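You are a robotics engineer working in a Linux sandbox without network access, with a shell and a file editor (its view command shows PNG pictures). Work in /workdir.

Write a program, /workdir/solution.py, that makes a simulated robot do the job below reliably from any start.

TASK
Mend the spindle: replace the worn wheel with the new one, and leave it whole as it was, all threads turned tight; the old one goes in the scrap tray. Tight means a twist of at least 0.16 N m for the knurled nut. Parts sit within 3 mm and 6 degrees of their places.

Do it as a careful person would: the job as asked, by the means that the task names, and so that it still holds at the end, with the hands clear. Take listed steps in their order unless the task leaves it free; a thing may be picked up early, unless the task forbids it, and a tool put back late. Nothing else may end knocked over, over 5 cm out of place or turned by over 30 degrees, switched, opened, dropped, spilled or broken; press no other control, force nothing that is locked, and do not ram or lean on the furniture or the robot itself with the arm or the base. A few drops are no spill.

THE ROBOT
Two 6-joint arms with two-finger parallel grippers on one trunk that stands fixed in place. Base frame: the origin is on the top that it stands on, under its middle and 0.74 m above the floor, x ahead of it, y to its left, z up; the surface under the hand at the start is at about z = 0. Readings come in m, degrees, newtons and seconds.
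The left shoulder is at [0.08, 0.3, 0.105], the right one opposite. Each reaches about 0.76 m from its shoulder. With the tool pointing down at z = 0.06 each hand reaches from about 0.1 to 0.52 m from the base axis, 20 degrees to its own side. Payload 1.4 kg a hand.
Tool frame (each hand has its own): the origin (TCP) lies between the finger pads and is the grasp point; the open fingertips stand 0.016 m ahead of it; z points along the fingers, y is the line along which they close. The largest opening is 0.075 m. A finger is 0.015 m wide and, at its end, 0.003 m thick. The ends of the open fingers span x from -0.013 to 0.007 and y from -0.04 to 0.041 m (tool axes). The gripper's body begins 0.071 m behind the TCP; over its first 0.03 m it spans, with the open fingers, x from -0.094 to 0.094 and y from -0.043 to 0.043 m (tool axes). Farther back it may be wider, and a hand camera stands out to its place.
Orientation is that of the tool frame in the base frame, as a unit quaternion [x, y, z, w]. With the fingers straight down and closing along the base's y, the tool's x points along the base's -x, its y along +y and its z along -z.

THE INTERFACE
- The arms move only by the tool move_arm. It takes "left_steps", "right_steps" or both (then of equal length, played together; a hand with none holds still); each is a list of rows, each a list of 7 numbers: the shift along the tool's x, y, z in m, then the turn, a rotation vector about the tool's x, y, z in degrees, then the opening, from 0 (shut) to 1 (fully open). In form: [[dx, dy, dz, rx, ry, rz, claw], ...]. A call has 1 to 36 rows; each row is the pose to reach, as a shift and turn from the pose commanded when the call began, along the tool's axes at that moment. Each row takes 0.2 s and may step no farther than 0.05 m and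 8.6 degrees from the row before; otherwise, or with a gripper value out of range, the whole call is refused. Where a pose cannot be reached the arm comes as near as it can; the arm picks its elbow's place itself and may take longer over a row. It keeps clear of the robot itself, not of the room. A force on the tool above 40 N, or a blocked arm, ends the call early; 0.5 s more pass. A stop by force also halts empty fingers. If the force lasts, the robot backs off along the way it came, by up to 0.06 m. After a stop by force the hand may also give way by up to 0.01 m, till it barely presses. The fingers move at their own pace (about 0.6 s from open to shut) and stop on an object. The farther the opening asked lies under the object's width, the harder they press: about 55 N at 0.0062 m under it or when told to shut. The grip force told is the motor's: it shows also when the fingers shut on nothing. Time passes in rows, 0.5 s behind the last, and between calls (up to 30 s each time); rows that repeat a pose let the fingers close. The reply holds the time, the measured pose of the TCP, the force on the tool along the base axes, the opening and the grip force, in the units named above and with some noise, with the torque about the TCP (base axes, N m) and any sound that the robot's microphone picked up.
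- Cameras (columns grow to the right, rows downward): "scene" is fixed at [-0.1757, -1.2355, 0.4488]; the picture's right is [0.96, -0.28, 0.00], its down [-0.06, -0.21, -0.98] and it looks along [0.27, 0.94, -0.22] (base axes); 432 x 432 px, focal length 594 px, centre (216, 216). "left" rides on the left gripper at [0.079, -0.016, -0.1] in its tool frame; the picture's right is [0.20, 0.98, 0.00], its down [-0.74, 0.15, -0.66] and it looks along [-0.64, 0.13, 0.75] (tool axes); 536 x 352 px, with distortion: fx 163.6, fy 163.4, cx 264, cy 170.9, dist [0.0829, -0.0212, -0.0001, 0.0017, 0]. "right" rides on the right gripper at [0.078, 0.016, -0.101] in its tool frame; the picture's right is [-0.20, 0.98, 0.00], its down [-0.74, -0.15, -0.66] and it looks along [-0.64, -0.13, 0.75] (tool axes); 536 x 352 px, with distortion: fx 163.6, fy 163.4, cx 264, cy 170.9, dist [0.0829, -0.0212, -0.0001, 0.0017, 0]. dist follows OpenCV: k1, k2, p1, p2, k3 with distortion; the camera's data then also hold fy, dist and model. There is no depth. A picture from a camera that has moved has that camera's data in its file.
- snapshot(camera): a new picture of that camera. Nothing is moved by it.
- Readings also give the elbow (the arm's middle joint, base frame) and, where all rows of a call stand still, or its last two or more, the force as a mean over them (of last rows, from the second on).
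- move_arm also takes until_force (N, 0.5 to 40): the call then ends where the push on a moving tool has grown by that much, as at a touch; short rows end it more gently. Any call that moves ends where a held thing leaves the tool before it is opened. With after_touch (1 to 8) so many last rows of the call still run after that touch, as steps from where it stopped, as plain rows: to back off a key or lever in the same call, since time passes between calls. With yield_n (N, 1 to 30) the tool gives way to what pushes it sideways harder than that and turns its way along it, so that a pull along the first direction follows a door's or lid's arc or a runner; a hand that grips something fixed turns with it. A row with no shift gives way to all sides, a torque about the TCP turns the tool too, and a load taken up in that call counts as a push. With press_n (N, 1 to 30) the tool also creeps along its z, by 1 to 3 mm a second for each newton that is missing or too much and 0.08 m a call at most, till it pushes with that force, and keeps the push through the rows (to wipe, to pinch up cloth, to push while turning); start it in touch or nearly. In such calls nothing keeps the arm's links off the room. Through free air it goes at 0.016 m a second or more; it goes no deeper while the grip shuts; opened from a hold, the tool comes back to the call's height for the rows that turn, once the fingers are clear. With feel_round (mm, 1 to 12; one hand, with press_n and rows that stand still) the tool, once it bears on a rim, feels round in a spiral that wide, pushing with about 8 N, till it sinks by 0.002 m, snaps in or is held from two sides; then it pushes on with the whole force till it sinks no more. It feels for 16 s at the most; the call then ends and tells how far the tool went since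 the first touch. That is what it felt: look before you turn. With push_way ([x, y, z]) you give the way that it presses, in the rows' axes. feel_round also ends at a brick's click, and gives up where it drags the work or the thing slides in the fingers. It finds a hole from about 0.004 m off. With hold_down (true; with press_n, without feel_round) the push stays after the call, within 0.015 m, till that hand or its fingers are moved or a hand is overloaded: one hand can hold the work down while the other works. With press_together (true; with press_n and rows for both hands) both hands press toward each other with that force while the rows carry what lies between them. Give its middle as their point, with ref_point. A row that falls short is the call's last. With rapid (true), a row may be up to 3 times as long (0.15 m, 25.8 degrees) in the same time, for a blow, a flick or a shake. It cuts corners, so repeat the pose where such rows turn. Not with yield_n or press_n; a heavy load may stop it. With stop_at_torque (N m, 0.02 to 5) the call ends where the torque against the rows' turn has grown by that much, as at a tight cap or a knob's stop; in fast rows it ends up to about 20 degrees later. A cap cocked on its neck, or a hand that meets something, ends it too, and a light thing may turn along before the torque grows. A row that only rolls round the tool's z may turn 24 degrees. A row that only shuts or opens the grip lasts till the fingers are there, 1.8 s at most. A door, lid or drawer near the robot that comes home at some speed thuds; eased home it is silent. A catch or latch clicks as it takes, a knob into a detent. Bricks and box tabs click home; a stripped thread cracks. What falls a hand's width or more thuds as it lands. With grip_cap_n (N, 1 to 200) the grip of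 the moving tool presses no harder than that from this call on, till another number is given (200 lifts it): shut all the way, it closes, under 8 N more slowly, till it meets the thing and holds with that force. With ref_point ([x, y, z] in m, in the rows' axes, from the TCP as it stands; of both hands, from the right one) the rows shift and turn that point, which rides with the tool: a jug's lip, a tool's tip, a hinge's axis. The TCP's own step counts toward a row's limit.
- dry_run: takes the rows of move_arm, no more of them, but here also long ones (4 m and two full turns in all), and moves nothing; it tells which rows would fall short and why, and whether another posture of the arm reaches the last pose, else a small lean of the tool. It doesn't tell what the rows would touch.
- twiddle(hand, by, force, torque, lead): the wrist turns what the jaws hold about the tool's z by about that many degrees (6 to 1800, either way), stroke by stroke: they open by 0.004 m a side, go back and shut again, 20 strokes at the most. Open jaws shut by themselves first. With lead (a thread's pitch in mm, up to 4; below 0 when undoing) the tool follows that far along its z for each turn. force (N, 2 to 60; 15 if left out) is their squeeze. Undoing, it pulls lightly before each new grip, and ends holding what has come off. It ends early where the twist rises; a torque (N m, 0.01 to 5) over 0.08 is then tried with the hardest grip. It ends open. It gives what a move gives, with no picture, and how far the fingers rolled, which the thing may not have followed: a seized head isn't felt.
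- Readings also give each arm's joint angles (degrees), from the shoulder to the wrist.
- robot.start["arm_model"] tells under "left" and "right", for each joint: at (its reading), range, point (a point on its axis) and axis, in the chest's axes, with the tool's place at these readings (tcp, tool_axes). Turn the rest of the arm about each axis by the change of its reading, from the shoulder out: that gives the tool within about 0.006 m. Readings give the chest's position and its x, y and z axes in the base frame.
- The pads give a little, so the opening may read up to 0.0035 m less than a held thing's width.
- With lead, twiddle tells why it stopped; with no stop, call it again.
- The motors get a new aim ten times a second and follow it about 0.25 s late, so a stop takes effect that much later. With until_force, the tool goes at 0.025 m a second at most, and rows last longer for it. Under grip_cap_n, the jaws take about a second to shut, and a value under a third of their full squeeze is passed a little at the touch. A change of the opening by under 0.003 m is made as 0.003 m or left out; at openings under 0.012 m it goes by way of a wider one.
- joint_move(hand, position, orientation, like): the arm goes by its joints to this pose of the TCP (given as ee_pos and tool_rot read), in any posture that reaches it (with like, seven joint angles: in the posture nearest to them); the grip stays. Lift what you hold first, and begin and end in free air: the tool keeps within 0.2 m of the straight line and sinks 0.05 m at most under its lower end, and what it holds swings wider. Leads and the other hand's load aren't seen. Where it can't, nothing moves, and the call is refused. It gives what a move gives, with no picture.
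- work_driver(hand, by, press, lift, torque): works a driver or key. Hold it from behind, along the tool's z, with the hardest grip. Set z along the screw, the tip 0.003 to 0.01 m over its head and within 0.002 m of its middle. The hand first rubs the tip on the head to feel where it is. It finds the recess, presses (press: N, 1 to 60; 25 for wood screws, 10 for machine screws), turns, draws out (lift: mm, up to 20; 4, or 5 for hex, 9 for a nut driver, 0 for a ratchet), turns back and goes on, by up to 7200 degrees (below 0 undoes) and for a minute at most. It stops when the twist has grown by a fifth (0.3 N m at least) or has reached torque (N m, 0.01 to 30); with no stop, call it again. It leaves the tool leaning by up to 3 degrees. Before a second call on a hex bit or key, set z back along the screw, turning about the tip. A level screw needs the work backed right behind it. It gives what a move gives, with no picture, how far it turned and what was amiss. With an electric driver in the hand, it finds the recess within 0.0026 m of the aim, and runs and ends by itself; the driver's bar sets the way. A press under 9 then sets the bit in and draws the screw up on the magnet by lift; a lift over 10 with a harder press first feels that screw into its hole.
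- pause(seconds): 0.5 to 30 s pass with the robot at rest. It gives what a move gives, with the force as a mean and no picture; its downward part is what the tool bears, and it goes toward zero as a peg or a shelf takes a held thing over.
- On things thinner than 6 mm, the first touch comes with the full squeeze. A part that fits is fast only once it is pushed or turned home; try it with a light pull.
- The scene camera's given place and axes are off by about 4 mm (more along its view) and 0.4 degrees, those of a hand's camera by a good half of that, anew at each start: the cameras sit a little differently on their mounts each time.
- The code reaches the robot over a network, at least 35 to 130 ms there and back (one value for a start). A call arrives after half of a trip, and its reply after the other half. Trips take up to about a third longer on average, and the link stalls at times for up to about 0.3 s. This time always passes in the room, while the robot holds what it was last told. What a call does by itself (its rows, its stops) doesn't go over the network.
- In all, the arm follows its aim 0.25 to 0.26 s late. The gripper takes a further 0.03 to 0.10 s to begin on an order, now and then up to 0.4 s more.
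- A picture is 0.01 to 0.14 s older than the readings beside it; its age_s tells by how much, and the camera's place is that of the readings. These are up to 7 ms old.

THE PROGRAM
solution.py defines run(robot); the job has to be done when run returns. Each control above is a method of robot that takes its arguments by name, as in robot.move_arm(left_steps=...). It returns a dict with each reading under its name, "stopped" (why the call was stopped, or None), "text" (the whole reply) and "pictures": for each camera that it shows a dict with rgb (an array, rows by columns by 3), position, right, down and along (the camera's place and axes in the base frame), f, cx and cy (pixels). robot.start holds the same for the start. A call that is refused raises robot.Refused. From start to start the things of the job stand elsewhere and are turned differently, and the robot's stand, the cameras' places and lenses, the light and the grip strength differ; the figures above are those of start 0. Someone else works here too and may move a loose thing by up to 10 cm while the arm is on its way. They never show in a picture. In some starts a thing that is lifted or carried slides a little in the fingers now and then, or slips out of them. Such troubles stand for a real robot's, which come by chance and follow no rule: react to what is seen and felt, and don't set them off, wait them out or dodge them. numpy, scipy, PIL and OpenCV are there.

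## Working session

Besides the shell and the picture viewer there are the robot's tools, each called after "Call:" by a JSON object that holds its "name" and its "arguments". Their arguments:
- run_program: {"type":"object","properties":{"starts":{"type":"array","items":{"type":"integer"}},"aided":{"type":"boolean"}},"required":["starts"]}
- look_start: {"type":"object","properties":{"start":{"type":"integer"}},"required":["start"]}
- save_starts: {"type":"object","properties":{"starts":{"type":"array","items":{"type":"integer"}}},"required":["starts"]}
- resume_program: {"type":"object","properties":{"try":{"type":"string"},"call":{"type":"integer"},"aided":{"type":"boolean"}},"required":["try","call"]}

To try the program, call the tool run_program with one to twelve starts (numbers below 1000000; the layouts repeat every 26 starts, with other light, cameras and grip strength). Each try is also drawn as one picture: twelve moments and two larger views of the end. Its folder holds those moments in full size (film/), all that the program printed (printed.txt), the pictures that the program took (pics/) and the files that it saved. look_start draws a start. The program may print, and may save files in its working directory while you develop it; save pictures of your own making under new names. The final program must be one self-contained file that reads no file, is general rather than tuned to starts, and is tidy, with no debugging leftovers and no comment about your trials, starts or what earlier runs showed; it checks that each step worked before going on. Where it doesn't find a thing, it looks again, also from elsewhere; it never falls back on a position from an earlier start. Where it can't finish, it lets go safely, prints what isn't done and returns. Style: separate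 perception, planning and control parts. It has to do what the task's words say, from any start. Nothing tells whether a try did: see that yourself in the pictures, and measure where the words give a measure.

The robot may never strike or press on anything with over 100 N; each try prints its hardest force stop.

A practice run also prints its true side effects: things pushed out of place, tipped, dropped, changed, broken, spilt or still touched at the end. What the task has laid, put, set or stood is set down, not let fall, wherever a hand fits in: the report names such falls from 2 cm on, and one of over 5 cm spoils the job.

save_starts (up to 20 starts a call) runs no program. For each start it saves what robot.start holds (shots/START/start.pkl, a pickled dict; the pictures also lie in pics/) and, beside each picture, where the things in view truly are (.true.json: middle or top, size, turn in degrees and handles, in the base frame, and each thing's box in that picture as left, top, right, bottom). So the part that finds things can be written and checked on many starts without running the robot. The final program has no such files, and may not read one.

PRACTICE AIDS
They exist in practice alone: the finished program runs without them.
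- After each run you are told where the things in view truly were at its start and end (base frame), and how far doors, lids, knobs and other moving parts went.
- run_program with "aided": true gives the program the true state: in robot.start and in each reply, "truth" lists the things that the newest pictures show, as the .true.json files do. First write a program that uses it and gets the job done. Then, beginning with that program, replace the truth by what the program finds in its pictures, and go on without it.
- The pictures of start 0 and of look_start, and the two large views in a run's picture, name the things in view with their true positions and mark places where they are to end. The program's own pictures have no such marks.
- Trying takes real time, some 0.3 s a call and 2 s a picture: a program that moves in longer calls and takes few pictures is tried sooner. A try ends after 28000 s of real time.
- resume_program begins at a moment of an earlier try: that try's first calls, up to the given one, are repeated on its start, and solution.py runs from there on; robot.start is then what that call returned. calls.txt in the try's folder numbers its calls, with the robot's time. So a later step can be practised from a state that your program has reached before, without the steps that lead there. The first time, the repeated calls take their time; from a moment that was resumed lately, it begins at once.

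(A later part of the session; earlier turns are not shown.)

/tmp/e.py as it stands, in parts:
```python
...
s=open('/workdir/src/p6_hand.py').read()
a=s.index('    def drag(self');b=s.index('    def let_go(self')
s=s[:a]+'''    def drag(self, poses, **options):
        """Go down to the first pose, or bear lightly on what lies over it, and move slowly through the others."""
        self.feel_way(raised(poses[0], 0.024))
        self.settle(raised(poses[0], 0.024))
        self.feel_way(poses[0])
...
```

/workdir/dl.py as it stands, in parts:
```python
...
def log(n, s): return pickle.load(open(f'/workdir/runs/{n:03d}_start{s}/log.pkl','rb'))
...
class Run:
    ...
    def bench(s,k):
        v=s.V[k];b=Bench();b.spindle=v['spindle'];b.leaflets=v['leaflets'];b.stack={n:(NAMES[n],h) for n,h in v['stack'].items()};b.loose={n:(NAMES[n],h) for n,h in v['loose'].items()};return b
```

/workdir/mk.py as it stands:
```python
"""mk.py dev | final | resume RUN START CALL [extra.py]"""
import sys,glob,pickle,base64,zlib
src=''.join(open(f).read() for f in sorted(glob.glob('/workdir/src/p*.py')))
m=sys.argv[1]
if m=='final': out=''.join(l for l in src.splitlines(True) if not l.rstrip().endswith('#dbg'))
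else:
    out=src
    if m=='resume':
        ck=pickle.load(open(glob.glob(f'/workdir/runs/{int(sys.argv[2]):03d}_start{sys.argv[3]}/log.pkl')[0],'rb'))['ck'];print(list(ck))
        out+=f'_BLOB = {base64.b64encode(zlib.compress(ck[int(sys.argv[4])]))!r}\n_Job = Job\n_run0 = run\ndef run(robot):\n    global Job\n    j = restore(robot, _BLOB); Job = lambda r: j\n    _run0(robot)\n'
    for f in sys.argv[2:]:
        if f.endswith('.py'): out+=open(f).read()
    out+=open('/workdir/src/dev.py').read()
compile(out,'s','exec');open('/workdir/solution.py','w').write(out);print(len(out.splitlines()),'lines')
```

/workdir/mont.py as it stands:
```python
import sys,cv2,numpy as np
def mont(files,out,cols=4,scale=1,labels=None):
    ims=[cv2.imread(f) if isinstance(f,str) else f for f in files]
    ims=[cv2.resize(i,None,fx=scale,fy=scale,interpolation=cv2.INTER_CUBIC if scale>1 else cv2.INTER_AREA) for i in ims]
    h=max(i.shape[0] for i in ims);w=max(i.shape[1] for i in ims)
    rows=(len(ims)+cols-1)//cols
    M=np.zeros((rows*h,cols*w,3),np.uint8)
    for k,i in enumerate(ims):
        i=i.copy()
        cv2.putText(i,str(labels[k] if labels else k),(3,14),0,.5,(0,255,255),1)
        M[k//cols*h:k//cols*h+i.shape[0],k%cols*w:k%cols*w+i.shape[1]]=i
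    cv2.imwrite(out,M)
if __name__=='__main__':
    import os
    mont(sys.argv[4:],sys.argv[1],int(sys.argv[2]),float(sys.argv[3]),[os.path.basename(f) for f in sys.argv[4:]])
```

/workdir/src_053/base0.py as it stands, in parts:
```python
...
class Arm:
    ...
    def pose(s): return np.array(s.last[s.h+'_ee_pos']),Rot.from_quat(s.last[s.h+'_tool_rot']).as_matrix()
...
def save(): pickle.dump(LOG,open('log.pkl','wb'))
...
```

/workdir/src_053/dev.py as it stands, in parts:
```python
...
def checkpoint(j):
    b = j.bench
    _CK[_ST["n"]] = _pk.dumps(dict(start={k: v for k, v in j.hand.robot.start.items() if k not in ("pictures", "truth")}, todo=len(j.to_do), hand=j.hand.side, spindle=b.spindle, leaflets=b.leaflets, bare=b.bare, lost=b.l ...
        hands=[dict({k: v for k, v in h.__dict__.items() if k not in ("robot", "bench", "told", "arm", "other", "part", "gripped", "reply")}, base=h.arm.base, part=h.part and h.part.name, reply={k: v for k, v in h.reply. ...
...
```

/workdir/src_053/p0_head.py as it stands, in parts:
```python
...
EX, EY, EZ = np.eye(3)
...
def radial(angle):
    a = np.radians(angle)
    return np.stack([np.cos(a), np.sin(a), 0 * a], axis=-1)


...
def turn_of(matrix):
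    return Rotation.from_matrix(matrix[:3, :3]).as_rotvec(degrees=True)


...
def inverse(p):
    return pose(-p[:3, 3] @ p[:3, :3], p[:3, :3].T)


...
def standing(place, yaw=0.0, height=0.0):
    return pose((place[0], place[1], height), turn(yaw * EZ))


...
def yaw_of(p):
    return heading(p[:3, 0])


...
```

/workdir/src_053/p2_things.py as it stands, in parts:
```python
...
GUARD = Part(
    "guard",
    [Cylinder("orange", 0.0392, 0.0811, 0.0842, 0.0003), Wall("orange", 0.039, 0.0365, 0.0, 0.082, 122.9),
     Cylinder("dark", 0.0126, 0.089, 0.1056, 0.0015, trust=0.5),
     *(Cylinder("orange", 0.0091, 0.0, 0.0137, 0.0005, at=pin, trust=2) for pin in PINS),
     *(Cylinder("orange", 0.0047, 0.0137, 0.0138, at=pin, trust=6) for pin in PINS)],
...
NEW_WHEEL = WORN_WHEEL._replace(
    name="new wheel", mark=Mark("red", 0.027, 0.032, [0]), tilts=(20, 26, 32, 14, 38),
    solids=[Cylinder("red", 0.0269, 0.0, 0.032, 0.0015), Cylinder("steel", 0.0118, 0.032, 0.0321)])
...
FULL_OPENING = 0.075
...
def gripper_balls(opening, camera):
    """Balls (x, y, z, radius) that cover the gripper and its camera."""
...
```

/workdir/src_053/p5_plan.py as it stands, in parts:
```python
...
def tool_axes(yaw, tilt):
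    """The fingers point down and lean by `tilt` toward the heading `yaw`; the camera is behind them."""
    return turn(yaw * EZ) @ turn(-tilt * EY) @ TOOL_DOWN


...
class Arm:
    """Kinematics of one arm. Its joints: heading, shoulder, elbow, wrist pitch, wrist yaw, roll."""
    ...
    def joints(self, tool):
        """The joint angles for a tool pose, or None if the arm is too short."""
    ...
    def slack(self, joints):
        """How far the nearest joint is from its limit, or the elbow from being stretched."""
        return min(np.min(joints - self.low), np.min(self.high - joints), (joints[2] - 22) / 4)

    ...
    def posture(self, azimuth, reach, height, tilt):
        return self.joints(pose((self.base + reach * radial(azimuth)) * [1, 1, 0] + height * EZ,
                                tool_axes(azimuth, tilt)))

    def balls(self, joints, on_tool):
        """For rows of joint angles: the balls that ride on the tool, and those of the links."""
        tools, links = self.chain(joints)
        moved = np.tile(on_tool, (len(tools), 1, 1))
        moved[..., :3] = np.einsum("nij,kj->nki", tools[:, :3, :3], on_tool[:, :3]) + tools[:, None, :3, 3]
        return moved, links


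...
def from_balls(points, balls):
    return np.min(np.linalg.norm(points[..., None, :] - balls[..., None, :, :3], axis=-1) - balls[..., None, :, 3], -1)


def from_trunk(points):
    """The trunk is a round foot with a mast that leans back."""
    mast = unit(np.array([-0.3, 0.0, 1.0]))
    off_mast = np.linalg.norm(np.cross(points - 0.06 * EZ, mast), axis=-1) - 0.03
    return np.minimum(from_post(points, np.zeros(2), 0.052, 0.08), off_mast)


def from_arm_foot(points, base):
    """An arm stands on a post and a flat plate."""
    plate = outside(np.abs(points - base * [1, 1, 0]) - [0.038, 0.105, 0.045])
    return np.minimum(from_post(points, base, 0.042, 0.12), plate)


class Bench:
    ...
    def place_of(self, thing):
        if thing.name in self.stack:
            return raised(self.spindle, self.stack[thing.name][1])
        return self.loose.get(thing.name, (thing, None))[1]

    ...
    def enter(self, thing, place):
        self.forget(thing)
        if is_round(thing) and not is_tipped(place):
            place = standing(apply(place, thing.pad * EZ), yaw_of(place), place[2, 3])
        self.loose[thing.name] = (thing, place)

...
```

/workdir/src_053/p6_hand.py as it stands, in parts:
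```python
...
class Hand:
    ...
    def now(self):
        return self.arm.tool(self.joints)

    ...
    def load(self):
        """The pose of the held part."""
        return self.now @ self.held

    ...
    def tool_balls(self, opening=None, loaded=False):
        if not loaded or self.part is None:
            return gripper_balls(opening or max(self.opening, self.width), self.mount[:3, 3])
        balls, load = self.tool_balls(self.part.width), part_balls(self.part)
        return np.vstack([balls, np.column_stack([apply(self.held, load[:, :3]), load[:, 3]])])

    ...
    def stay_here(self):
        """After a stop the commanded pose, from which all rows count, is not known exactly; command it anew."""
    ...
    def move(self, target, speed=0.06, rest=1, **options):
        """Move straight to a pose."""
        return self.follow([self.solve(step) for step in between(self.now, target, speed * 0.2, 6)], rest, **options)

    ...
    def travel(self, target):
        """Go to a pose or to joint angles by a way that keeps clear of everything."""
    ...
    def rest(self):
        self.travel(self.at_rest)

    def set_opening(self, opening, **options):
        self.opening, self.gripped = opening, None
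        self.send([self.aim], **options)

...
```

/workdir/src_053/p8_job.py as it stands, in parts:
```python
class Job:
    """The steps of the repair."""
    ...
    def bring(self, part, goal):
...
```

```bash
cd /workdir && cat > pics.py <<'EOF'
import sys, glob
from PIL import Image, ImageDraw
d = f"runs/{int(sys.argv[1]):03d}_start{sys.argv[2]}/pics"
fs = [glob.glob(f"{d}/{int(k):03d}_*.png")[0] for k in sys.argv[3:]]
sheet = Image.new("RGB", (536 * 3, 352 * ((len(fs) + 2) // 3)))
for i, f in enumerate(fs):
    im = Image.open(f).convert("RGB")
    ImageDraw.Draw(im).text((4, 4), f.split("/")[-1], fill=(255, 255, 0))
    sheet.paste(im, (536 * (i % 3), 352 * (i // 3)))
sheet.save("v/a.png")
EOF
python3 pics.py 54 198 244 251 255 261 264 621; cat runs/054_start198/pics/255_right.json | head -40; ls runs/054_start198; grep -n "join" runs/054_start198/calls.txt | head -3; ls *.py | tr '\n' ' '
```

```text
{"position": [0.1468, -0.3184, 0.2069], "right": [0.9377, -0.3354, -0.0902], "down": [-0.2727, -0.8717, 0.4072], "along": [-0.2152, -0.3572, -0.9089], "f": 163.6, "cx": 264.0, "cy": 170.9, "fy": 163.4, "dist": [0.0829, -0.0212, -0.0001, 0.0017, 0], "model": "radial", "age_s": 0.019}calls.txt
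film
film.png
pics
printed.txt
solution.py
213:213 408.1 s joint_move
222:222 427.7 s joint_move
232:232 448.7 s joint_move
a1.py a2.py a3.py a4.py a5.py a6.py a7.py b1.py b2.py b3.py b4.py b5.py b6.py b7.py b8.py b9.py ckfix.py d1.py d2.py d3.py d4.py dl.py dm.py dq.py dv.py e.py ed.py f1.py f10.py f11.py f12.py f13.py f2.py f3.py f4.py f5.py f6.py f7.py f8.py f9.py final_041.py final_053.py g1.py g2.py g3.py g4.py g5.py h1.py h2.py kin.py lint.py mk.py mont.py nv.py pics.py q1.py q2.py q3.py q4.py q5.py q6.py q7.py q8.py rs.py sheet.py sim.py simg.py sl.py solution.py st.py st2.py st3.py st4.py st5.py st6.py st7.py st8.py t1.py t10.py t11.py t2.py t3.py t4.py t5.py t6.py t7.py t8.py t9.py tab.py x_drag.py x_dry.py x_flip.py x_lost.py x_one.py x_torque.py x_ud.py 
```

View /workdir/v/a.png

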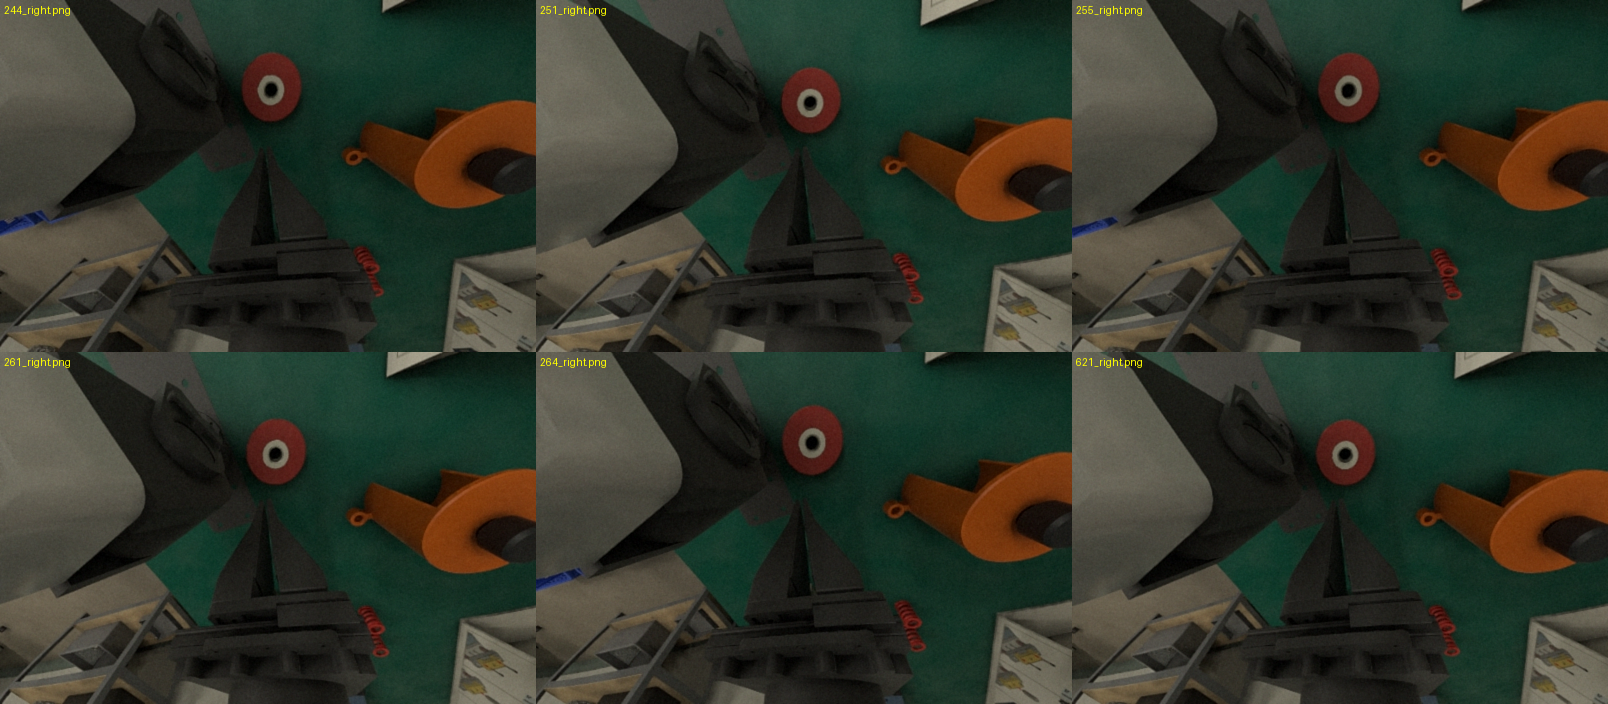

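```bash
cd /workdir && cat > x_short.py <<'EOF'
_bring0 = Job.bring
_shove0 = Job.shove
_CNT = [0]
def _shove(s, part):
    _CNT[0] += 1
    if _CNT[0] > 3: raise RuntimeError("enough")
    return _shove0(s, part)
Job.shove = _shove
EOF
python3 mk.py dev x_short.py; diff <(grep -v '#dbg' src_038/p6_hand.py) <(grep -v '#dbg' src/p6_hand.py); cat nv.py; cat x_drag.py
```

```text
2274 lines
5c5
< # The push at which a move that may meet something is ended, in N.
---
> # The push at which a move that may meet something is ended, and three limits for the grip, in N.
6a7
> LOOSE, LIGHT, FIRM = 4, 15, 200
76c77,79
<         twin.part, twin.held = part, inverse(tool) @ (place if part is GUARD else turned_to(place, yaw_of(tool) + 180))
---
>         twin.part, twin.held = part, inverse(tool) @ place
>         if is_round(part):
>             twin.held = twin.held @ standing((0, 0), heading(twin.held[1]) - 90)
163a167,171
>     def feel_way(self, target):
>         """Move slowly to a pose, unless something is in the way."""
>         if not self.move(target, until_force=GENTLE):
>             raise Trouble(f"the {self.side} hand met something")
> 
206c214
<     def grip(self, part, force=200):
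---
>     def grip(self, part, force=FIRM):
226,231c234,240
<     def drag(self, start, way, **options):
<         """Go down to a pose, or bear lightly on what lies over it, and move sideways by `way`."""
<         self.move(raised(start, 0.024))
<         self.settle(raised(start, 0.024))
<         self.move(start, 0.02)
<         self.follow([self.solve(step) for step in between(start, pose(way) @ start, 0.003, 6)], 1, **options)
---
>     def drag(self, poses, **options):
>         """Go down to the first pose, or bear lightly on what lies over it, and move slowly through the others."""
>         self.feel_way(raised(poses[0], 0.024))
>         self.settle(raised(poses[0], 0.024))
>         self.feel_way(poses[0])
>         path = [step for a, b in zip(poses, poses[1:]) for step in between(a, b, 0.003, 6)]
>         self.follow([self.solve(step) for step in path], 1, **options)
"""compact notes: nv.py RUN START [from-regex [to-regex]]"""
import sys,re,glob
t=open(f'/workdir/runs/{int(sys.argv[1]):03d}_start{sys.argv[2]}/notes.txt').read().splitlines()
a=sys.argv[3] if len(sys.argv)>3 else '';b=sys.argv[4] if len(sys.argv)>4 else 'zzzz'
on=False;last=None;out=''
for l in t:
    if not on and re.search(a,l): on=True
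    elif on and re.search(b,l): break
    if not on or 'route' in l or "['stops so far" in l: continue
    m=re.match(r'\[(\d+) (\d+)s\]\s*(.*)',l)
    if not m: out+='\n'+l;continue
    x=re.sub(r'\s+',' ',m[3]).replace('[ ','[').replace(' ]',']').replace('z[0. 0.] ','')
    x=re.sub(r'^fix (\[.*?\]) \[.*?\]',r'fix\1',x);x=re.sub(r' yaw -?1(80|79)\.\d','',x).replace('in hand ','ih').replace('spindle ','sp ').replace(' yaw ',' y').replace(' tilt ',' t').replace(' foot ',' f')
    out+=(' | ' if m[1]==last else f'\n{m[1]} ')+x[:230];last=m[1]
print(out)
_m = _Job.mend
def _one(s):
    s.bring(*s.to_do.pop(0)); s.bring(*s.to_do.pop(0))
    for p in (NUT, FLANGE, NEW_WHEEL):
        note("TEST", p.name)
        try: s.draw_out(p)
        except Trouble as t: note("TR", t)
    _m(s)
_Job.mend = _one
```

Call:
{"name": "run_program", "arguments": {"starts": [198], "aided": true}}

```text
start 198: the program ran to its end; ended at 759 s after 431 calls; force stops 0; side effects: none; picture: runs/055_start198/film.png
truly, at the start (base frame, m): new wheel middle [0.151, -0.248, 0.016], turned 80.0 degrees; wheel flange middle [0.15, -0.02, 0.113], turned -90.0 degrees; wheel guard middle [0.15, -0.02, 0.117], turned -90.0 degrees; knurled nut middle [0.15, -0.02, 0.127], turned -90.0 degrees; worn wheel middle [0.15, -0.02, 0.09], turned -90.0 degrees; scrap top [0.267, 0.262, 0.004], turned -51.0 degrees; scrap tray middle [0.267, 0.262, 0.015], turned -51.0 degrees; die spring middle [0.195, -0.615, 0.015], turned -90.0 degrees; die bush middle [0.13, -0.6, 0.011], turned -90.0 degrees; guide pillar middle [0.049, -0.545, 0.053], turned -90.0 degrees; punch middle [0.049, -0.59, 0.034], turned -90.0 degrees; guide pillar middle [0.001, -0.545, 0.053], turned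 -90.0 degrees; punch middle [0.001, -0.59, 0.034], turned -90.0 degrees; white tool block middle [0.025, -0.62, 0.013], turned -90.0 degrees; leaflet middle [0.36, -0.113, 0.133], turned -96.0 degrees
truly, at the end (base frame, m): new wheel middle [0.15, -0.02, 0.09], turned 140.0 degrees; wheel flange middle [0.15, -0.02, 0.113], turned -91.0 degrees; wheel guard middle [0.15, -0.02, 0.117], turned -90.0 degrees; knurled nut middle [0.15, -0.02, 0.127], turned -44.0 degrees; worn wheel middle [0.271, 0.266, 0.02], turned -25.0 degrees; scrap top [0.267, 0.262, 0.004], turned -51.0 degrees; guide pillar middle [0.049, -0.545, 0.053], turned -90.0 degrees; die bush middle [0.13, -0.6, 0.011], turned -90.0 degrees; die spring middle [0.195, -0.615, 0.015], turned -90.0 degrees; guide pillar middle [0.001, -0.545, 0.053], turned -90.0 degrees; punch middle [0.049, -0.59, 0.034], turned -90.0 degrees; scrap tray middle [0.267, 0.262, 0.015], turned -51.0 degrees; punch middle [0.001, -0.59, 0.034], turned -90.0 degrees; white tool block middle [0.025, -0.62, 0.013], turned -90.0 degrees; leaflet middle [0.36, -0.113, 0.133], turned -96.0 degrees
Trouble: the tray does not lie as it did.
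The new wheel is on, the nut is tight, the guard is back and the worn wheel lies in the scrap tray.
```

```bash
cd /workdir && grep -n "STEP" runs/055_start198/notes.txt; grep -n "arm \|park" runs/055_start198/notes.txt | cut -c1-200; sed -n '180,208p' runs/054_start198/calls.txt | tr '\n' ';'
cat > x_198.py <<'EOF'
_shove0 = _Job.shove
_CNT = [0]
def _shove(s, part):
    _CNT[0] += 1
    if _CNT[0] > 2: raise RuntimeError("enough")
    return _shove0(s, part)
_Job.shove = _shove
def _one(s):
    for h in s.hands:
        h.reply = h.robot._r.start; h.offset = h.usual_offset; h.opening = h.width; h.stay_here()
    s.bench.enter(NEW_WHEEL, standing((0.138, -0.332)))
    s.bench.enter(GUARD, standing((0.257, -0.427), yaw_of(s.bench.place_of(GUARD))))
    checkpoint(s)
    s.bring(NEW_WHEEL, "spindle")
_Job.mend = _one
EOF
```

```text
19:[24 33s] STEP guard table
36:[45 77s] STEP nut table
72:[153 303s] STEP flange table
88:[177 332s] STEP worn wheel tray
110:[192 362s] STEP worn wheel tray
120:[205 376s] STEP new wheel spindle
155:[240 418s] STEP flange spindle
187:[269 456s] STEP nut spindle
275:[396 706s] STEP guard spindle
12:[23 33s]   arm left 3 [0.0592 0.2985 0.1071] [ 0.3  0.5 -1.4 -1.7  1.5  1. ]
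13:[23 33s]   arm right 3 [ 0.0582 -0.2985  0.1066] [-0.3  0.8 -1.9 -1.8  0.4  1.4]
14:[23 33s]   arm left 3 [0.0592 0.2985 0.1071] [ 0.3  0.5 -1.4 -1.8  1.5  1. ]
15:[23 33s]   arm right 3 [ 0.0582 -0.2985  0.1066] [-0.3  0.8 -1.9 -1.8  0.4  1.4]
33:[36 69s]   park [ 270. -430.    0.] z[0. 0.] yaw -100.0 0 0.7063136632679008
69:[144 294s]   park [180. 160.   0.] z[ 0. -0.] yaw 60.0 0 0.3859648309715261
85:[168 323s]   park [ 220. -160.    0.] z[ 0. -0.] yaw 40.0 0 0.5251723844866271
180 342.3 s move_arm;181 347.4 s move_arm;182 347.5 s snapshot;183 348.9 s move_arm;184 352.4 s move_arm;185 352.5 s snapshot;186 353.6 s move_arm;187 355.2 s move_arm;188 358.0 s move_arm;189 358.1 s snapshot;190 362.4 s move_arm;191 362.5 s snapshot;192 364.5 s move_arm;193 365.3 s move_arm;194 366.1 s move_arm;195 366.9 s move_arm;196 367.8 s move_arm;197 368.6 s move_arm;198 369.4 s move_arm;199 371.2 s move_arm;200 371.3 s snapshot;201 372.8 s move_arm;202 378.5 s move_arm;203 378.6 s snapshot;204 395.4 s move_arm;205 396.2 s move_arm;206 397.2 s move_arm;207 400.5 s move_arm;208 400.6 s snapshot;
```

```bash
cd /workdir && python3 mk.py resume 55 198 205 x_198.py
```

```text
[24, 45, 153, 177, 192, 205, 240, 269, 396]
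2288 lines
```

Call:
{"name": "resume_program", "arguments": {"try": "054_start198", "call": 204, "aided": true}}

```text
start 198: the program ran to its end; ended at 568 s after 132 calls; force stops 0; side effects: none; picture: runs/056_start198/film.png
truly, at the start (base frame, m): new wheel middle [0.151, -0.248, 0.016], turned 80.0 degrees; wheel flange middle [0.15, -0.02, 0.113], turned -90.0 degrees; wheel guard middle [0.15, -0.02, 0.117], turned -90.0 degrees; knurled nut middle [0.15, -0.02, 0.127], turned -90.0 degrees; worn wheel middle [0.15, -0.02, 0.09], turned -90.0 degrees; scrap top [0.267, 0.262, 0.004], turned -51.0 degrees; scrap tray middle [0.267, 0.262, 0.015], turned -51.0 degrees; die spring middle [0.195, -0.615, 0.015], turned -90.0 degrees; die bush middle [0.13, -0.6, 0.011], turned -90.0 degrees; guide pillar middle [0.049, -0.545, 0.053], turned -90.0 degrees; punch middle [0.049, -0.59, 0.034], turned -90.0 degrees; guide pillar middle [0.001, -0.545, 0.053], turned -90.0 degrees; punch middle [0.001, -0.59, 0.034], turned -90.0 degrees; white tool block middle [0.025, -0.62, 0.013], turned -90.0 degrees; leaflet middle [0.36, -0.113, 0.133], turned -96.0 degrees
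truly, at the end (base frame, m): new wheel middle [0.15, -0.02, 0.09], turned -156.0 degrees; wheel guard middle [0.257, -0.427, 0.053], turned 170.0 degrees; knurled nut middle [0.166, 0.158, 0.007], turned -53.0 degrees; worn wheel middle [0.272, 0.267, 0.02], turned -30.0 degrees; scrap top [0.267, 0.262, 0.004], turned -51.0 degrees; guide pillar middle [0.049, -0.545, 0.053], turned -90.0 degrees; die spring middle [0.195, -0.615, 0.015], turned -90.0 degrees; die bush middle [0.13, -0.6, 0.011], turned -90.0 degrees; guide pillar middle [0.001, -0.545, 0.053], turned -90.0 degrees; punch middle [0.049, -0.59, 0.034], turned -90.0 degrees; scrap tray middle [0.267, 0.262, 0.015], turned -51.0 degrees; punch middle [0.001, -0.59, 0.034], turned -90.0 degrees; white tool block middle [0.025, -0.62, 0.013], turned -90.0 degrees; leaflet middle [0.36, -0.113, 0.133], turned -96.0 degrees
Trouble: the new wheel slipped out of the fingers.
Trouble: the right arm was stopped on its way.
Trouble: the right arm was stopped on its way.
Trouble: the right arm was stopped on its way.
Trouble: the right arm was stopped on its way.
Trouble: the right arm was stopped on its way.
Trouble: the right arm was stopped on its way.
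Trouble: the new wheel does not go on the spindle in this grip.
The new wheel is on, the nut is tight, the guard is back and the worn wheel lies in the scrap tray.
```

```bash
cd /workdir && python3 nv.py 56 198 | cut -c1-600
```

```text
1 resync (0.00019999999999997797, 0.16154492396651457) 0.0699
2 resync (0.0, 0.0) 0.0366 | STEP new wheel spindle
5 look at new wheel [148.8 -331.4 1.4] y-0.0 [(1.0, 137)] T[0.138, -0.332] f0.0 y76 t0 | SHOVE right [123.7 -381.3 30.4] z[5.3 29.9] y80.0 [0.0355 0.0615 0.]
11 EXTRA ["right hand out of reach, approached as far as the arm can: row 19 (row 19: the arm would meet the robot's body; short by 0.004 m and 0.0 degrees)"] | STOP right None 0.02 0.4
12 resync (0.0003000000000000271, 0.15492661910502) 0.003
14 find new wheel [('[164.3 -298.4 1.7] y0.0', 1.0, 150, '')] T[0.154, -0.299] f0.0 y80 t0
17 look at new wheel [163.6 -298.7 2.1] y-0.0 [(1.0, 178)] T[0.154, -0.299] f0.0 y80 t0
20 look at new wheel [164.3 -299.1 2.4] y-0.0 [(1.0, 214)] T[0.154, -0.299] f0.0 y80 t0
22 EXTRA ['stopped in row 7 (right hand): the held thing left the tool; the commanded pose is now the measured one'] | STOP right stopped in row 7 (right hand): the held thing left the tool; the commanded pose is now the measured one 0.0019 0.5
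23 resync (0.0002236067977500164, 0.13171232724296067) 0.0 | TROUBLE the new wheel slipped out of the fingers
25 STEP new wheel spindle
27 find new wheel [('[166.6 -296.7 0.7] y-0.0', 1.0, 66, '')] T[0.155, -0.295] f0.0 y85 t0
29 EXTRA ["right hand out of reach, approached as far as the arm can: row 9 (row 9: the arm would meet the robot's body; short by 0.007 m and 2.0 degrees)"] | STOP right None 0.0072 2.4
30 resync (0.00017320508075686865, 0.15824512369101873) 0.0699
31 EXTRA ["right hand out of reach, approached as far as the arm can: row 1 (row 1: the arm would meet the robot's body; short by 0.003 m and 1.0 degrees)"] | STOP right None 0.0072 2.5
32 resync (0.0, 0.0) 0.0699
33 EXTRA ["right hand out of reach, approached as far as the arm can: row 1 (row 1: the arm would meet the robot's body; short by 0.003 m and 1.0 degrees)"] | STOP right None 0.0072 2.5
34 resync (0.0, 0.0) 0.0699 | TROUBLE the right arm was stopped on its way | STEP new wheel spindle
36 EXTRA ["right hand out of reach, approached as far as the arm can: row 1 (row 1: the arm would meet the robot's body; short by 0.003 m and 1.0 degrees)"] | STOP right None 0.0072 2.5
37 resync (0.0, 0.0) 0.0699
38 EXTRA ["right hand out of reach, approached as far as the arm can: row 1 (row 1: the arm would meet the robot's body; short by 0.003 m and 1.0 degrees)"] | STOP right None 0.0072 2.5
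39 resync (0.0, 0.1957677589070769) 0.0699
40 EXTRA ["right hand out of reach, approached as far as the arm can: row 1 (row 1: the arm would meet the robot's body; short by 0.003 m and 1.0 degrees)"] | STOP right None 0.0072 2.4
41 resync (0.0, 0.0) 0.0699 | TROUBLE the right arm was stopped on its way | STEP new wheel spindle
43 EXTRA ["right hand out of reach, approached as far as the arm can: row 1 (row 1: the arm would meet the robot's body; short by 0.004 m and 1.0 degrees)"] | STOP right None 0.0072 2.4
44 resync (0.0, 0.0) 0.0699
45 EXTRA ["right hand out of reach, approached as far as the arm can: row 1 (row 1: the arm would meet the robot's body; short by 0.004 m and 1.0 degrees)"] | STOP right None 0.0072 2.4
46 resync (0.0, 0.0) 0.0699
47 EXTRA ["right hand out of reach, approached as far as the arm can: row 1 (row 1: the arm would meet the robot's body; short by 0.004 m and 1.0 degrees)"] | STOP right None 0.0072 2.4
48 resync (0.0, 0.0) 0.0699 | TROUBLE the right arm was stopped on its way | STEP new wheel spindle
50 EXTRA ["right hand out of reach, approached as far as the arm can: row 1 (row 1: the arm would meet the robot's body; short by 0.004 m and 1.0 degrees)"] | STOP right None 0.0072 2.4
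51 resync (0.0, 0.0) 0.0699
52 EXTRA ["right hand out of reach, approached as far as the arm can: row 1 (row 1: the arm would meet the robot's body; short by 0.004 m and 1.0 degrees)"] | STOP right None 0.0072 2.4
53 resync (0.0, 0.0) 0.0699
54 EXTRA ["right hand out of reach, approached as far as the arm can: row 1 (row 1: the arm would meet the robot's body; short by 0.003 m and 1.0 degrees)"] | STOP right None 0.0072 2.4
55 resync (9.999999999998899e-05, 0.0) 0.0699 | TROUBLE the right arm was stopped on its way | STEP new wheel spindle
57 EXTRA ["right hand out of reach, approached as far as the arm can: row 1 (row 1: the arm would meet the robot's body; short by 0.004 m and 1.0 degrees)"] | STOP right None 0.0073 2.4
58 resync (0.0, 0.0) 0.0699
59 EXTRA ["right hand out of reach, approached as far as the arm can: row 1 (row 1: the arm would meet the robot's body; short by 0.003 m and 1.0 degrees)"] | STOP right None 0.0073 2.4
60 resync (0.0, 0.0) 0.0699
61 EXTRA ["right hand out of reach, approached as far as the arm can: row 1 (row 1: the arm would meet the robot's body; short by 0.003 m and 1.0 degrees)"] | STOP right None 0.0073 2.4
62 resync (0.0, 0.0) 0.0699 | TROUBLE the right arm was stopped on its way | STEP new wheel spindle
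64 EXTRA ["right hand out of reach, approached as far as the arm can: row 1 (row 1: the arm would meet the robot's body; short by 0.004 m and 1.0 degrees)"] | STOP right None 0.0073 2.4
65 resync (0.0, 0.0) 0.0699
66 EXTRA ["right hand out of reach, approached as far as the arm can: row 1 (row 1: the arm would meet the robot's body; short by 0.003 m and 1.0 degrees)"] | STOP right None 0.0073 2.4
67 resync (0.0, 0.0) 0.0699
68 EXTRA ["right hand out of reach, approached as far as the arm can: row 1 (row 1: the arm would meet the robot's body; short by 0.003 m and 1.0 degrees)"] | STOP right None 0.0073 2.4
69 resync (0.0, 0.0) 0.0699 | TROUBLE the right arm was stopped on its way | STEP new wheel spindle
71 EXTRA ["right hand out of reach, approached as far as the arm can: row 1 (row 1: the arm would meet the robot's body; short by 0.007 m and 0.0 degrees)"] | STOP right None 0.005 10.9
73 look at new wheel [165.4 -295.2 2.1] y-0.0 [(1.0, 174)] T[0.155, -0.295] f0.0 y85 t0
76 look at new wheel [165.7 -295.2 2.3] y-0.0 [(1.0, 212)] T[0.155, -0.295] f0.0 y85 t0
82 ih[(0.98, 168)] | took right 0.0525 [-3.6 -0.2 24.5] z[9.3 0.1] T[0.155, -0.294] f0.039 y84 t0
85 ih[(1.0, 172)] | park [170. -230. 0.] z[0. -0.] y0.0 0 0.4002513957952906
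90 down -0.005 [171.9 -228.8 2.1] z[-0.4 -0.1] y-0.1 [1.3, -0.4, 6.9]
94 look at new wheel [170.6 -229.3 1.8] y-0.1 [(1.0, 178)] T[0.16, -0.229] f0.0 y124 t0 | TROUBLE the new wheel does not go on the sp in this grip
95 STEP new wheel spindle
98 look at new wheel [173.2 -229.2 2.3] y-0.1 [(1.0, 165)] T[0.16, -0.229] f0.0 y124 t0
101 look at new wheel [172.4 -228.9 2.] y-0.1 [(0.94, 179)] T[0.16, -0.229] f0.0 y124 t0
107 ih[(0.97, 144)] | took right 0.0533 [5.7 -0.4 24.5] z[-20. 0.5] T[0.16, -0.23] f0.038 y124 t1
109 ih[(0.92, 136)] | sp 0.98 134 | fix[0.6 -0.9 -0.3] load [1.3 -3.3 155.3] z[-0.2 0.9] y69.2 held [5.4 -0.4 24.6] z[-20.4 0.7] T[0.151, -0.023] f0.154 y-157 t1
111 ih[(0.9, 133)] | sp 0.98 133 | fix[-0.7 0.4 -0.1] load [0.3 -0.3 148.3] z[-0.1 0.7] y69.8 held [5.4 -0.5 24.7] z[-20.4 0.8] T[0.15, -0.02] f0.147 y-156 t1
113 ih[(0.92, 136)] | sp 0.97 133 | fix[0.4 -0.4 -0.] load [0.4 -0.3 143.9] z[-0.1 0.6] y70.0 held [5.5 -0.5 24.6] z[-20.4 0.9] T[0.15, -0.02] f0.143 y-156 t1
115 ih[(0.89, 131)] | sp 0.99 136 | fix[0.3 0. -0.] load [0.4 -0.3 140.6] z[-0.1 0.6] y70.0 held [5.4 -0.5 24.7] z[-20.4 0.9] T[0.15, -0.02] f0.14 y-156 t1
118 in 0.1232 [0.2 -1.2 123.6] z[-0.1 0.5] y70.0 [0.5, -1.1, 0.3]
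119 in 0.1146 [-0.1 -1.1 115.5] z[-0.1 0.5] y69.9 [0.3, 0.2, 0.3]
120 in 0.1065 [0.3 -0.3 107.2] z[-0.2 0.3] y70.0 [-0.2, 1.2, 0.3]
121 in 0.0982 [0.9 -0.1 99.6] z[-0.2 0.3] y70.0 [-1.0, 0.5, 0.7]
122 in 0.0906 [0.2 -0.5 91.9] z[-0.2 0.3] y70.0 [0.7, 2.0, -0.5]
123 in 0.0829 [0.2 -0.2 86.] z[-0.2 0.1] y70.0 [-0.2, 0.5, 0.0]
124 in 0.077 [-0.7 0.1 79.3] z[-0.3 0.1] y70.0 [0.6, 1.6, 0.5]
125 in 0.0703 [-0.4 0.2 74.6] z[-0.4 0.] y70.0 [0.3, -1.2, 2.6]
126 ih[(0.75, 111)] | sp 0.79 145 | fix[0. -1.1 -0.6] load [-0.2 -0.9 74.2] z[-1. -0.6] y70.2 held [5.5 -0.5 24.5] z[-20.3 0.9] T[0.15, -0.02] f0.074 y-156 t0
130 sp 0.99 158 | fix[-0.5 -0.2 0.4] | on sp new wheel 0.99 137 [-0. -0.3 73.8] z[-0.4 -0.4] y-0.0 T[0.15, -0.02] f0.074 y-156 t0
131 real 237
```

```bash
cd /workdir && cat x_dry.py; cat dl.py | head -50; grep -n "def gripper_balls" -A22 src/p2_things.py; grep -h "would meet\|out of reach" runs/*/notes.txt | sed 's/.*(row [0-9]*: //; s/; short.*//' | sort | uniq -c; grep -l "would meet" runs/*/notes.txt
```

```text
def run(robot):
    j = Job(robot); g = np.random.default_rng(0); out = []
    for h in j.hands: h.move(pose(h.now[:3, 3] * [1, 1, 0] + [-0.02, 0, 0.22], tool_axes(h.joints[0], 25)), 0.15)
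    for h in j.hands: h.rest()
    for h in j.hands[:1]:
      for az in (-90, -60, 0, 60, 90):
        h.travel(h.arm.posture(az, 0.2, 0.25, 25))
        for tilt, dy, z in ((40, 0, .02), (30, 0, .02), (20, 0, .02), (10, 0, .02), (30, 0, .06), (30, 50, .02), (30, -50, .02), (-20, 90, .02)):
            rs = np.arange(0.26 if az != -90 else .235, 0.10, -0.005)[:34]
            P = [pose((h.told.base + r * radial(az)) * [1, 1, 0] + z * EZ, tool_axes(az + dy, tilt)) for r in rs]
            rows = [[*w[:3, 3].tolist(), *turn_of(w).tolist(), 0.6] for w in (inverse(h.aim) @ p for p in P)]
            r = robot.dry_run(**{h.side + "_steps": rows}); out.append((az, tilt, dy, z, rs, P, r["text"]))
    import pickle; pickle.dump(out, open("dry.pkl", "wb"))
"""offline helpers for new-format logs"""
import numpy as np, cv2, pickle, glob, time, sys
from mont import mont
from dv import big, dots, start, truth
np.set_printoptions(precision=4, suppress=True, linewidth=200)
for f in sorted(glob.glob('/workdir/src/p*.py')): exec(open(f).read())
def log(n, s): return pickle.load(open(f'/workdir/runs/{n:03d}_start{s}/log.pkl','rb'))
def frames(L):
    st={};out={}
    for e in L['log']:
        st.update({k:v for k,v in e['r'].items() if k not in('pictures','truth')})
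        for c,p in e['r'].get('pictures',{}).items(): out[e['n'],c]=dict(p=p,c=c,w=st.get(c+'_width'),st=dict(st),truth={t['name']:t for t in e['r'].get('truth',[])})
    return out
def deser(ss):
    out=[]
    for n,d in ss:
        o=globals()[n].__new__(globals()[n]);o.__dict__.update(d);out.append(o)
    return out
def overlay(p,items,s=3):
    im=big(p,s);P=Picture(p)
    for solids,seen,screens in items:
        E=outline(P,solids,seen,screens) if isinstance(solids,list) else solids
        if not len(E.points): continue
        sc=EdgeScan(P,E,seen,np.zeros(3),7);o,b=sc.nearest_edges(.8);ok=(b>.3)&(abs(o)<.8);c=E.colours!=''
        dots(im,sc.pixels[ok&c],s,(0,255,0));dots(im,sc.pixels[~ok&c],s,(0,0,255));dots(im,sc.pixels[~c],s,(255,255,0),0)
    return im
def fmt(T): return f"{(T[:3,3]*1e3).round(1)} z{np.degrees(T[:2,2]).round(1)} yaw {heading(T[:3,0]):.1f}"
def crop(im,uv,s,half):
    x,y=int(uv[0]*s),int(uv[1]*s);pad=cv2.copyMakeBorder(im,half,half,half,half,0)
    x=min(max(x,0),im.shape[1]);y=min(max(y,0),im.shape[0])
    return pad[y:y+2*half,x:x+2*half]
VERB=[0]
def note(*a):
    if VERB[0]: print(*a)
def tru(n): return ''
def turn_onto(a, b):
    axis = np.cross(a, b)
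    return unit(axis) * np.degrees(np.arctan2(np.linalg.norm(axis), a @ b))
NAMES={t.name:t for t in (*STACK,NEW_WHEEL,TRAY)}
class Run:
    def __init__(s,n,st):
        s.L=log(n,st);s.F=frames(s.L);s.V={v['id'][0]:v for v in s.L['views']}
    def p(s,k): return s.F[s.V[k]['id']]['p']
    def truth(s,k): return s.F[s.V[k]['id']]['truth']
    def view(s,k):
        v=s.V[k];return hand_view(Picture(s.p(k)),v['camera']@inverse(v['mount']),v['mount'],v['width'])
    def bench(s,k):
        v=s.V[k];b=Bench();b.spindle=v['spindle'];b.leaflets=v['leaflets'];b.stack={n:(NAMES[n],h) for n,h in v['stack'].items()};b.loose={n:(NAMES[n],h) for n,h in v['loose'].items()};return b
110:def gripper_balls(opening, camera):
111-    """Balls (x, y, z, radius) that cover the gripper and its camera."""
112-    finger = ((0.001, 0.001, 0.013, 0.003), (-0.003, 0.003, 0.0, 0.006), (-0.022, 0.004, -0.012, 0.008),
113-              (0.0, 0.007, -0.018, 0.008), (-0.005, 0.012, -0.042, 0.014), (-0.04, 0.01, -0.04, 0.014),
114-              (-0.008, 0.012, -0.066, 0.016), (-0.045, 0.012, -0.07, 0.016), (-0.08, 0.012, -0.07, 0.016))
115-    balls = [(x, side * (opening / 2 + y), z, r) for x, y, z, r in finger for side in (-1, 1)]
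116-    balls += [(-0.008, 0, -0.075, 0.014), (-0.08, 0, -0.075, 0.014), (-0.044, 0, -0.1, 0.04),
117-              (-0.044, 0, -0.14, 0.032), (-0.044, 0, -0.17, 0.036), (*camera, 0.024),
118-              (0.045, 0.7 * camera[1], -0.115, 0.014), (0.012, 0.3 * camera[1], -0.125, 0.014)]
119-    return np.array(balls)
120-
121-
122-def half_height(part, place):
123-    """How high the middle of a round part is over its lowest point, if it is turned as in the pose `place`."""
124-    return part.radius * np.linalg.norm(place[:2, 2]) + part.height / 2 * abs(place[2, 2])
125-
126-
127-def is_round(thing):
128-    return len(thing.mark.yaws) == 1
129-
130-
131-def is_tipped(place):
132-    return lean(place) > 18
     85 the arm would meet the robot's body
runs/007_start1/notes.txt
runs/018_start47/notes.txt
runs/019_start47/notes.txt
runs/023_start68/notes.txt
runs/029_start75/notes.txt
runs/029_start83/notes.txt
runs/035_start101/notes.txt
runs/039_start136/notes.txt
runs/040_start153/notes.txt
runs/051_start178/notes.txt
runs/056_start198/notes.txt
```

```bash
cd /workdir && cat > r1.py <<'EOF'
from dl import *
import re
for f in "018_start47 019_start47 023_start68 029_start75 029_start83 035_start101 039_start136 040_start153 051_start178 056_start198".split():
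    try: L=pickle.load(open(f'runs/{f}/log.pkl','rb'))
    except Exception as e: print(f,e);continue
    st=L['log'][0]['r']
    if 'arm_model' not in st: 
        st=pickle.loads(list(L['ck'].values())[0])['start']
    seen=set()
    for e in L['log']:
        t=e['r'].get('text','')
        if 'would meet' in t:
            side='left' if 'left_steps' in e['kw'] else 'right'
            arm=Arm(st['arm_model'][side],st['chest position']); r=e['r']
            T=pose(r[side+'_ee_pos'],Rotation.from_quat(r[side+'_tool_rot']).as_matrix()); q=arm.joints(T)
            key=tuple(np.round(q/3))
            if key in seen: continue
            seen.add(key)
            B=gripper_balls(r[side+'_width'],np.array([0.079,-0.016 if side=='left' else .016,-0.1]))
            tool,links=arm.balls(q,B);tool=tool[0];links=links[0]
            d=np.linalg.norm(tool[:,None,:3]-links[None,5:,:3],axis=2)-tool[:,None,3]-0.042-0.012
            i,j=np.unravel_index(d.argmin(),d.shape)
            al=np.vstack([tool,links[:9]])
            ft=from_arm_foot(al[:,:3],arm.base)-al[:,3]; tr=from_trunk(al[:,:3])-al[:,3]
            print(f,e['n'],side,q.round(),'w',r[side+'_width'],'own %.3f (%d,%d)'%(d.min(),i,j+5),'foot %.3f (%d)'%(ft.min(),ft.argmin()),'trunk %.3f (%d)'%(tr.min(),tr.argmin()))
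D=glob.glob('runs/*/dry.pkl');print(D)
for az,tilt,dy,z,rs,P,t in pickle.load(open(D[-1],'rb'))[14:19]: print(az,tilt,dy,z,t[:700])
EOF
OMP_NUM_THREADS=1 python3 r1.py
```

```text
018_start47 6 left [-84. -38. 154.  23.   7. -10.] w 0.036 own 0.020 (23,12) foot 0.003 (23) trunk 0.037 (10)Traceback (most recent call last):
  File "/workdir/r1.py", line 15, in <module>
    T=pose(r[side+'_ee_pos'],Rotation.from_quat(r[side+'_tool_rot']).as_matrix()); q=arm.joints(T)
           ~^^^^^^^^^^^^^^^^
KeyError: 'left_ee_pos'
```

```bash
cd /workdir && sed -i "s/if 'would meet' in t:/if 'would meet' in t and e['name']=='move_arm':/" r1.py && OMP_NUM_THREADS=1 python3 r1.py
```

```text
018_start47 6 left [-84. -38. 154.  23.   7. -10.] w 0.036 own 0.020 (23,12) foot 0.003 (23) trunk 0.037 (10)
023_start68 209 right [ 27. -39. 148.  62.  -9.  35.] w 0.0705 own -0.004 (12,12) foot 0.016 (23) trunk 0.156 (23)
023_start68 251 right [ 42. -17. 141.  42.  -0.   1.] w 0.0365 own -0.004 (23,12) foot 0.027 (23) trunk 0.168 (13)
029_start75 195 right [-32. -22. 140.  44.   2.  -1.] w 0.0697 own -0.002 (23,12) foot 0.028 (23) trunk 0.198 (32)
029_start83 197 right [-22. -22. 134.  78.  11.  24.] w 0.0015 own 0.019 (8,12) foot 0.047 (8) trunk 0.208 (32)
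035_start101 210 right [-32. -19. 144.  38.   3.   1.] w 0.0701 own -0.001 (23,12) foot 0.030 (23) trunk 0.207 (32)
035_start101 213 right [-32. -20. 144.  37.   3.   1.] w 0.0701 own -0.001 (23,12) foot 0.029 (23) trunk 0.205 (32)
039_start136 206 left [-19. -26. 144.  42.   7. -10.] w 0.0524 own -0.006 (23,12) foot 0.025 (23) trunk 0.205 (23)
040_start153 208 right [-32. -19. 144.  37.   3.  -0.] w 0.0699 own -0.001 (23,12) foot 0.029 (23) trunk 0.206 (32)
040_start153 211 right [-32. -20. 144.  38.   3.  -0.] w 0.0699 own -0.002 (23,12) foot 0.029 (23) trunk 0.205 (32)
051_start178 300 right [-47. -57. 160.  25.   1.   3.] w 0.036 own 0.001 (23,12) foot 0.021 (23) trunk 0.082 (32)
051_start178 306 right [-47. -57. 161.  25.   0.   3.] w 0.0749 own 0.001 (23,12) foot 0.020 (23) trunk 0.082 (32)
056_start198 11 right [-65.  -3. 145.  68.  17.  29.] w 0.003 own 0.007 (12,12) foot 0.012 (16) trunk 0.264 (34)
056_start198 29 right [ -8. -29. 139.  72.  -0.  28.] w 0.0699 own -0.007 (8,12) foot 0.024 (8) trunk 0.199 (23)
['runs/019_start47/dry.pkl']
-60 30 -50 0.02 left hand would fall short: row 21, 22, 23, 24, 25, 26, 27, 28, 29, 30, 31, 32 (row 21: the arm would meet the robot's body; short by 0.006 m and 0.0 degrees; no clear posture reaches the last pose from here)
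-60 -20 90 0.02 left hand would fall short: row 27, 28, 29, 30, 31, 32 (row 27: the arm would meet the robot's body; short by 0.007 m and 0.0 degrees; no clear posture reaches the last pose from here)
0 40 0 0.02 left hand would fall short: row 16, 17, 18, 19, 20, 21, 22, 23, 24, 25, 26, 27, 28, 29, 30, 31, 32 (row 16: the arm would meet the robot's body; short by 0.005 m and 0.0 degrees; no clear posture reaches the last pose from here)
0 30 0 0.02 left hand would fall short: row 13, 14, 15, 16, 17, 18, 19, 20, 21, 22, 23, 24, 25, 26, 27, 28, 29, 30, 31, 32 (row 13: the arm would meet the robot's body; short by 0.004 m and 0.0 degrees; no clear posture reaches the last pose from here)
0 20 0 0.02 left hand would fall short: row 14, 15, 16, 17, 18, 19, 20, 21, 22, 23, 24, 25, 26, 27, 28, 29, 30, 31, 32 (row 14: the arm would meet the robot's body; short by 0.005 m and 0.0 degrees; no clear posture reaches the last pose from here)
```

```bash
cd /workdir && cat > x_dry2.py <<'EOF'
def run(robot):
    import pickle, time
    j = Job(robot); g = np.random.default_rng(1); out = []; t0 = time.time()
    for h in j.hands: h.move(pose(h.now[:3, 3] * [1, 1, 0] + [-0.02, 0, 0.22], tool_axes(h.joints[0], 25)), 0.15)
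    for h in j.hands: h.rest()
    for h in j.hands[::-1]:
      for az, opening in ((-50, 0.003), (0, 0.075), (40, 0.036), (-10, 0.003)):
        h.set_opening(opening); h.travel(h.arm.posture(az, 0.3, 0.12, 20)); n = 0
        B = h.tool_balls(opening)
        while n < 90 and time.time() - t0 < 1300:
            tilt, dy, z = g.uniform(-38, 46), g.uniform(-130, 130), 0.015 + 0.17 * g.random() ** 2
            a = az + g.uniform(-20, 20)
            P = [pose((h.told.base + r * radial(a)) * [1, 1, 0] + z * EZ, tool_axes(a + dy, tilt)) for r in np.arange(0.30, 0.04, -0.0025)]
            Q = [h.told.joints(p) for p in P]
            keep = [k for k, q in enumerate(Q) if q is not None and h.told.slack(q) > 1]
            if len(keep) < 8: continue
            tool, links = h.told.balls([Q[k] for k in keep], B)
            gap = np.minimum((from_balls(tool[..., :3], links[:, 5:]) - tool[..., 3] - 0.012).min(1), (from_arm_foot(tool[..., :3], h.told.base) - tool[..., 3]).min(1))
            if gap[0] < 0.02 or gap.min() > 0.0: continue
            first = max(0, int(np.argmax(gap < 0.035)) - 1)
            ks = [k for k, d in list(zip(keep, gap))[first:] if d > -0.04][:35]
            if np.diff(ks).max(initial=1) > 1: continue
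            ks = [keep[0]] + ks
            rows = [[*w[:3, 3].tolist(), *turn_of(w).tolist(), opening / FULL_OPENING] for w in (inverse(h.aim) @ P[k] for k in ks)]
            try: text = robot._r.dry_run(**{h.side + "_steps": rows})["text"]
            except Exception as e: text = "ERR " + str(e)
            out.append((h.side, opening, tilt, dy, z, np.array([Q[k] for k in ks]), text)); n += 1
      h.rest()
    pickle.dump((out, {h.side: (h.told.base, h.mount) for h in j.hands}), open("dry.pkl", "wb")); print(len(out), time.time() - t0)
EOF
python3 mk.py dev x_dry2.py
```

```text
2295 lines
```

Call:
{"name": "run_program", "arguments": {"starts": [184], "aided": true}}

```text
start 184: the program ran to its end; ended at 102 s after 742 calls; force stops 0; side effects: none; picture: runs/057_start184/film.png
truly, at the start (base frame, m): new wheel middle [0.166, -0.238, 0.016], turned 6.0 degrees; wheel flange middle [0.2, -0.07, 0.113], turned -90.0 degrees; wheel guard middle [0.2, -0.07, 0.117], turned -90.0 degrees; knurled nut middle [0.2, -0.07, 0.127], turned -90.0 degrees; worn wheel middle [0.2, -0.07, 0.09], turned -90.0 degrees; scrap tray middle [0.185, 0.134, 0.015], turned -78.0 degrees; leaflet middle [0.474, -0.009, 0.133], turned -91.0 degrees; guide pillar middle [0.099, -0.595, 0.053], turned -90.0 degrees; die bush middle [0.18, -0.65, 0.011], turned -90.0 degrees
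truly, at the end (base frame, m): new wheel middle [0.166, -0.238, 0.016], turned 6.0 degrees; wheel flange middle [0.2, -0.07, 0.113], turned -90.0 degrees; wheel guard middle [0.2, -0.07, 0.117], turned -90.0 degrees; knurled nut middle [0.2, -0.07, 0.127], turned -90.0 degrees; worn wheel middle [0.2, -0.07, 0.09], turned -90.0 degrees; scrap top [0.185, 0.134, 0.004], turned -78.0 degrees; guide pillar middle [0.099, -0.595, 0.053], turned -90.0 degrees; guide pillar middle [0.051, -0.595, 0.053], turned -90.0 degrees; punch middle [0.099, -0.64, 0.034], turned -90.0 degrees; die bush middle [0.18, -0.65, 0.011], turned -90.0 degrees; punch middle [0.051, -0.64, 0.034], turned -90.0 degrees; die spring middle [0.245, -0.665, 0.015], turned -90.0 degrees; white tool block middle [0.075, -0.67, 0.013], turned -90.0 degrees; scrap tray middle [0.185, 0.134, 0.015], turned -78.0 degrees
720 458.84438037872314
```

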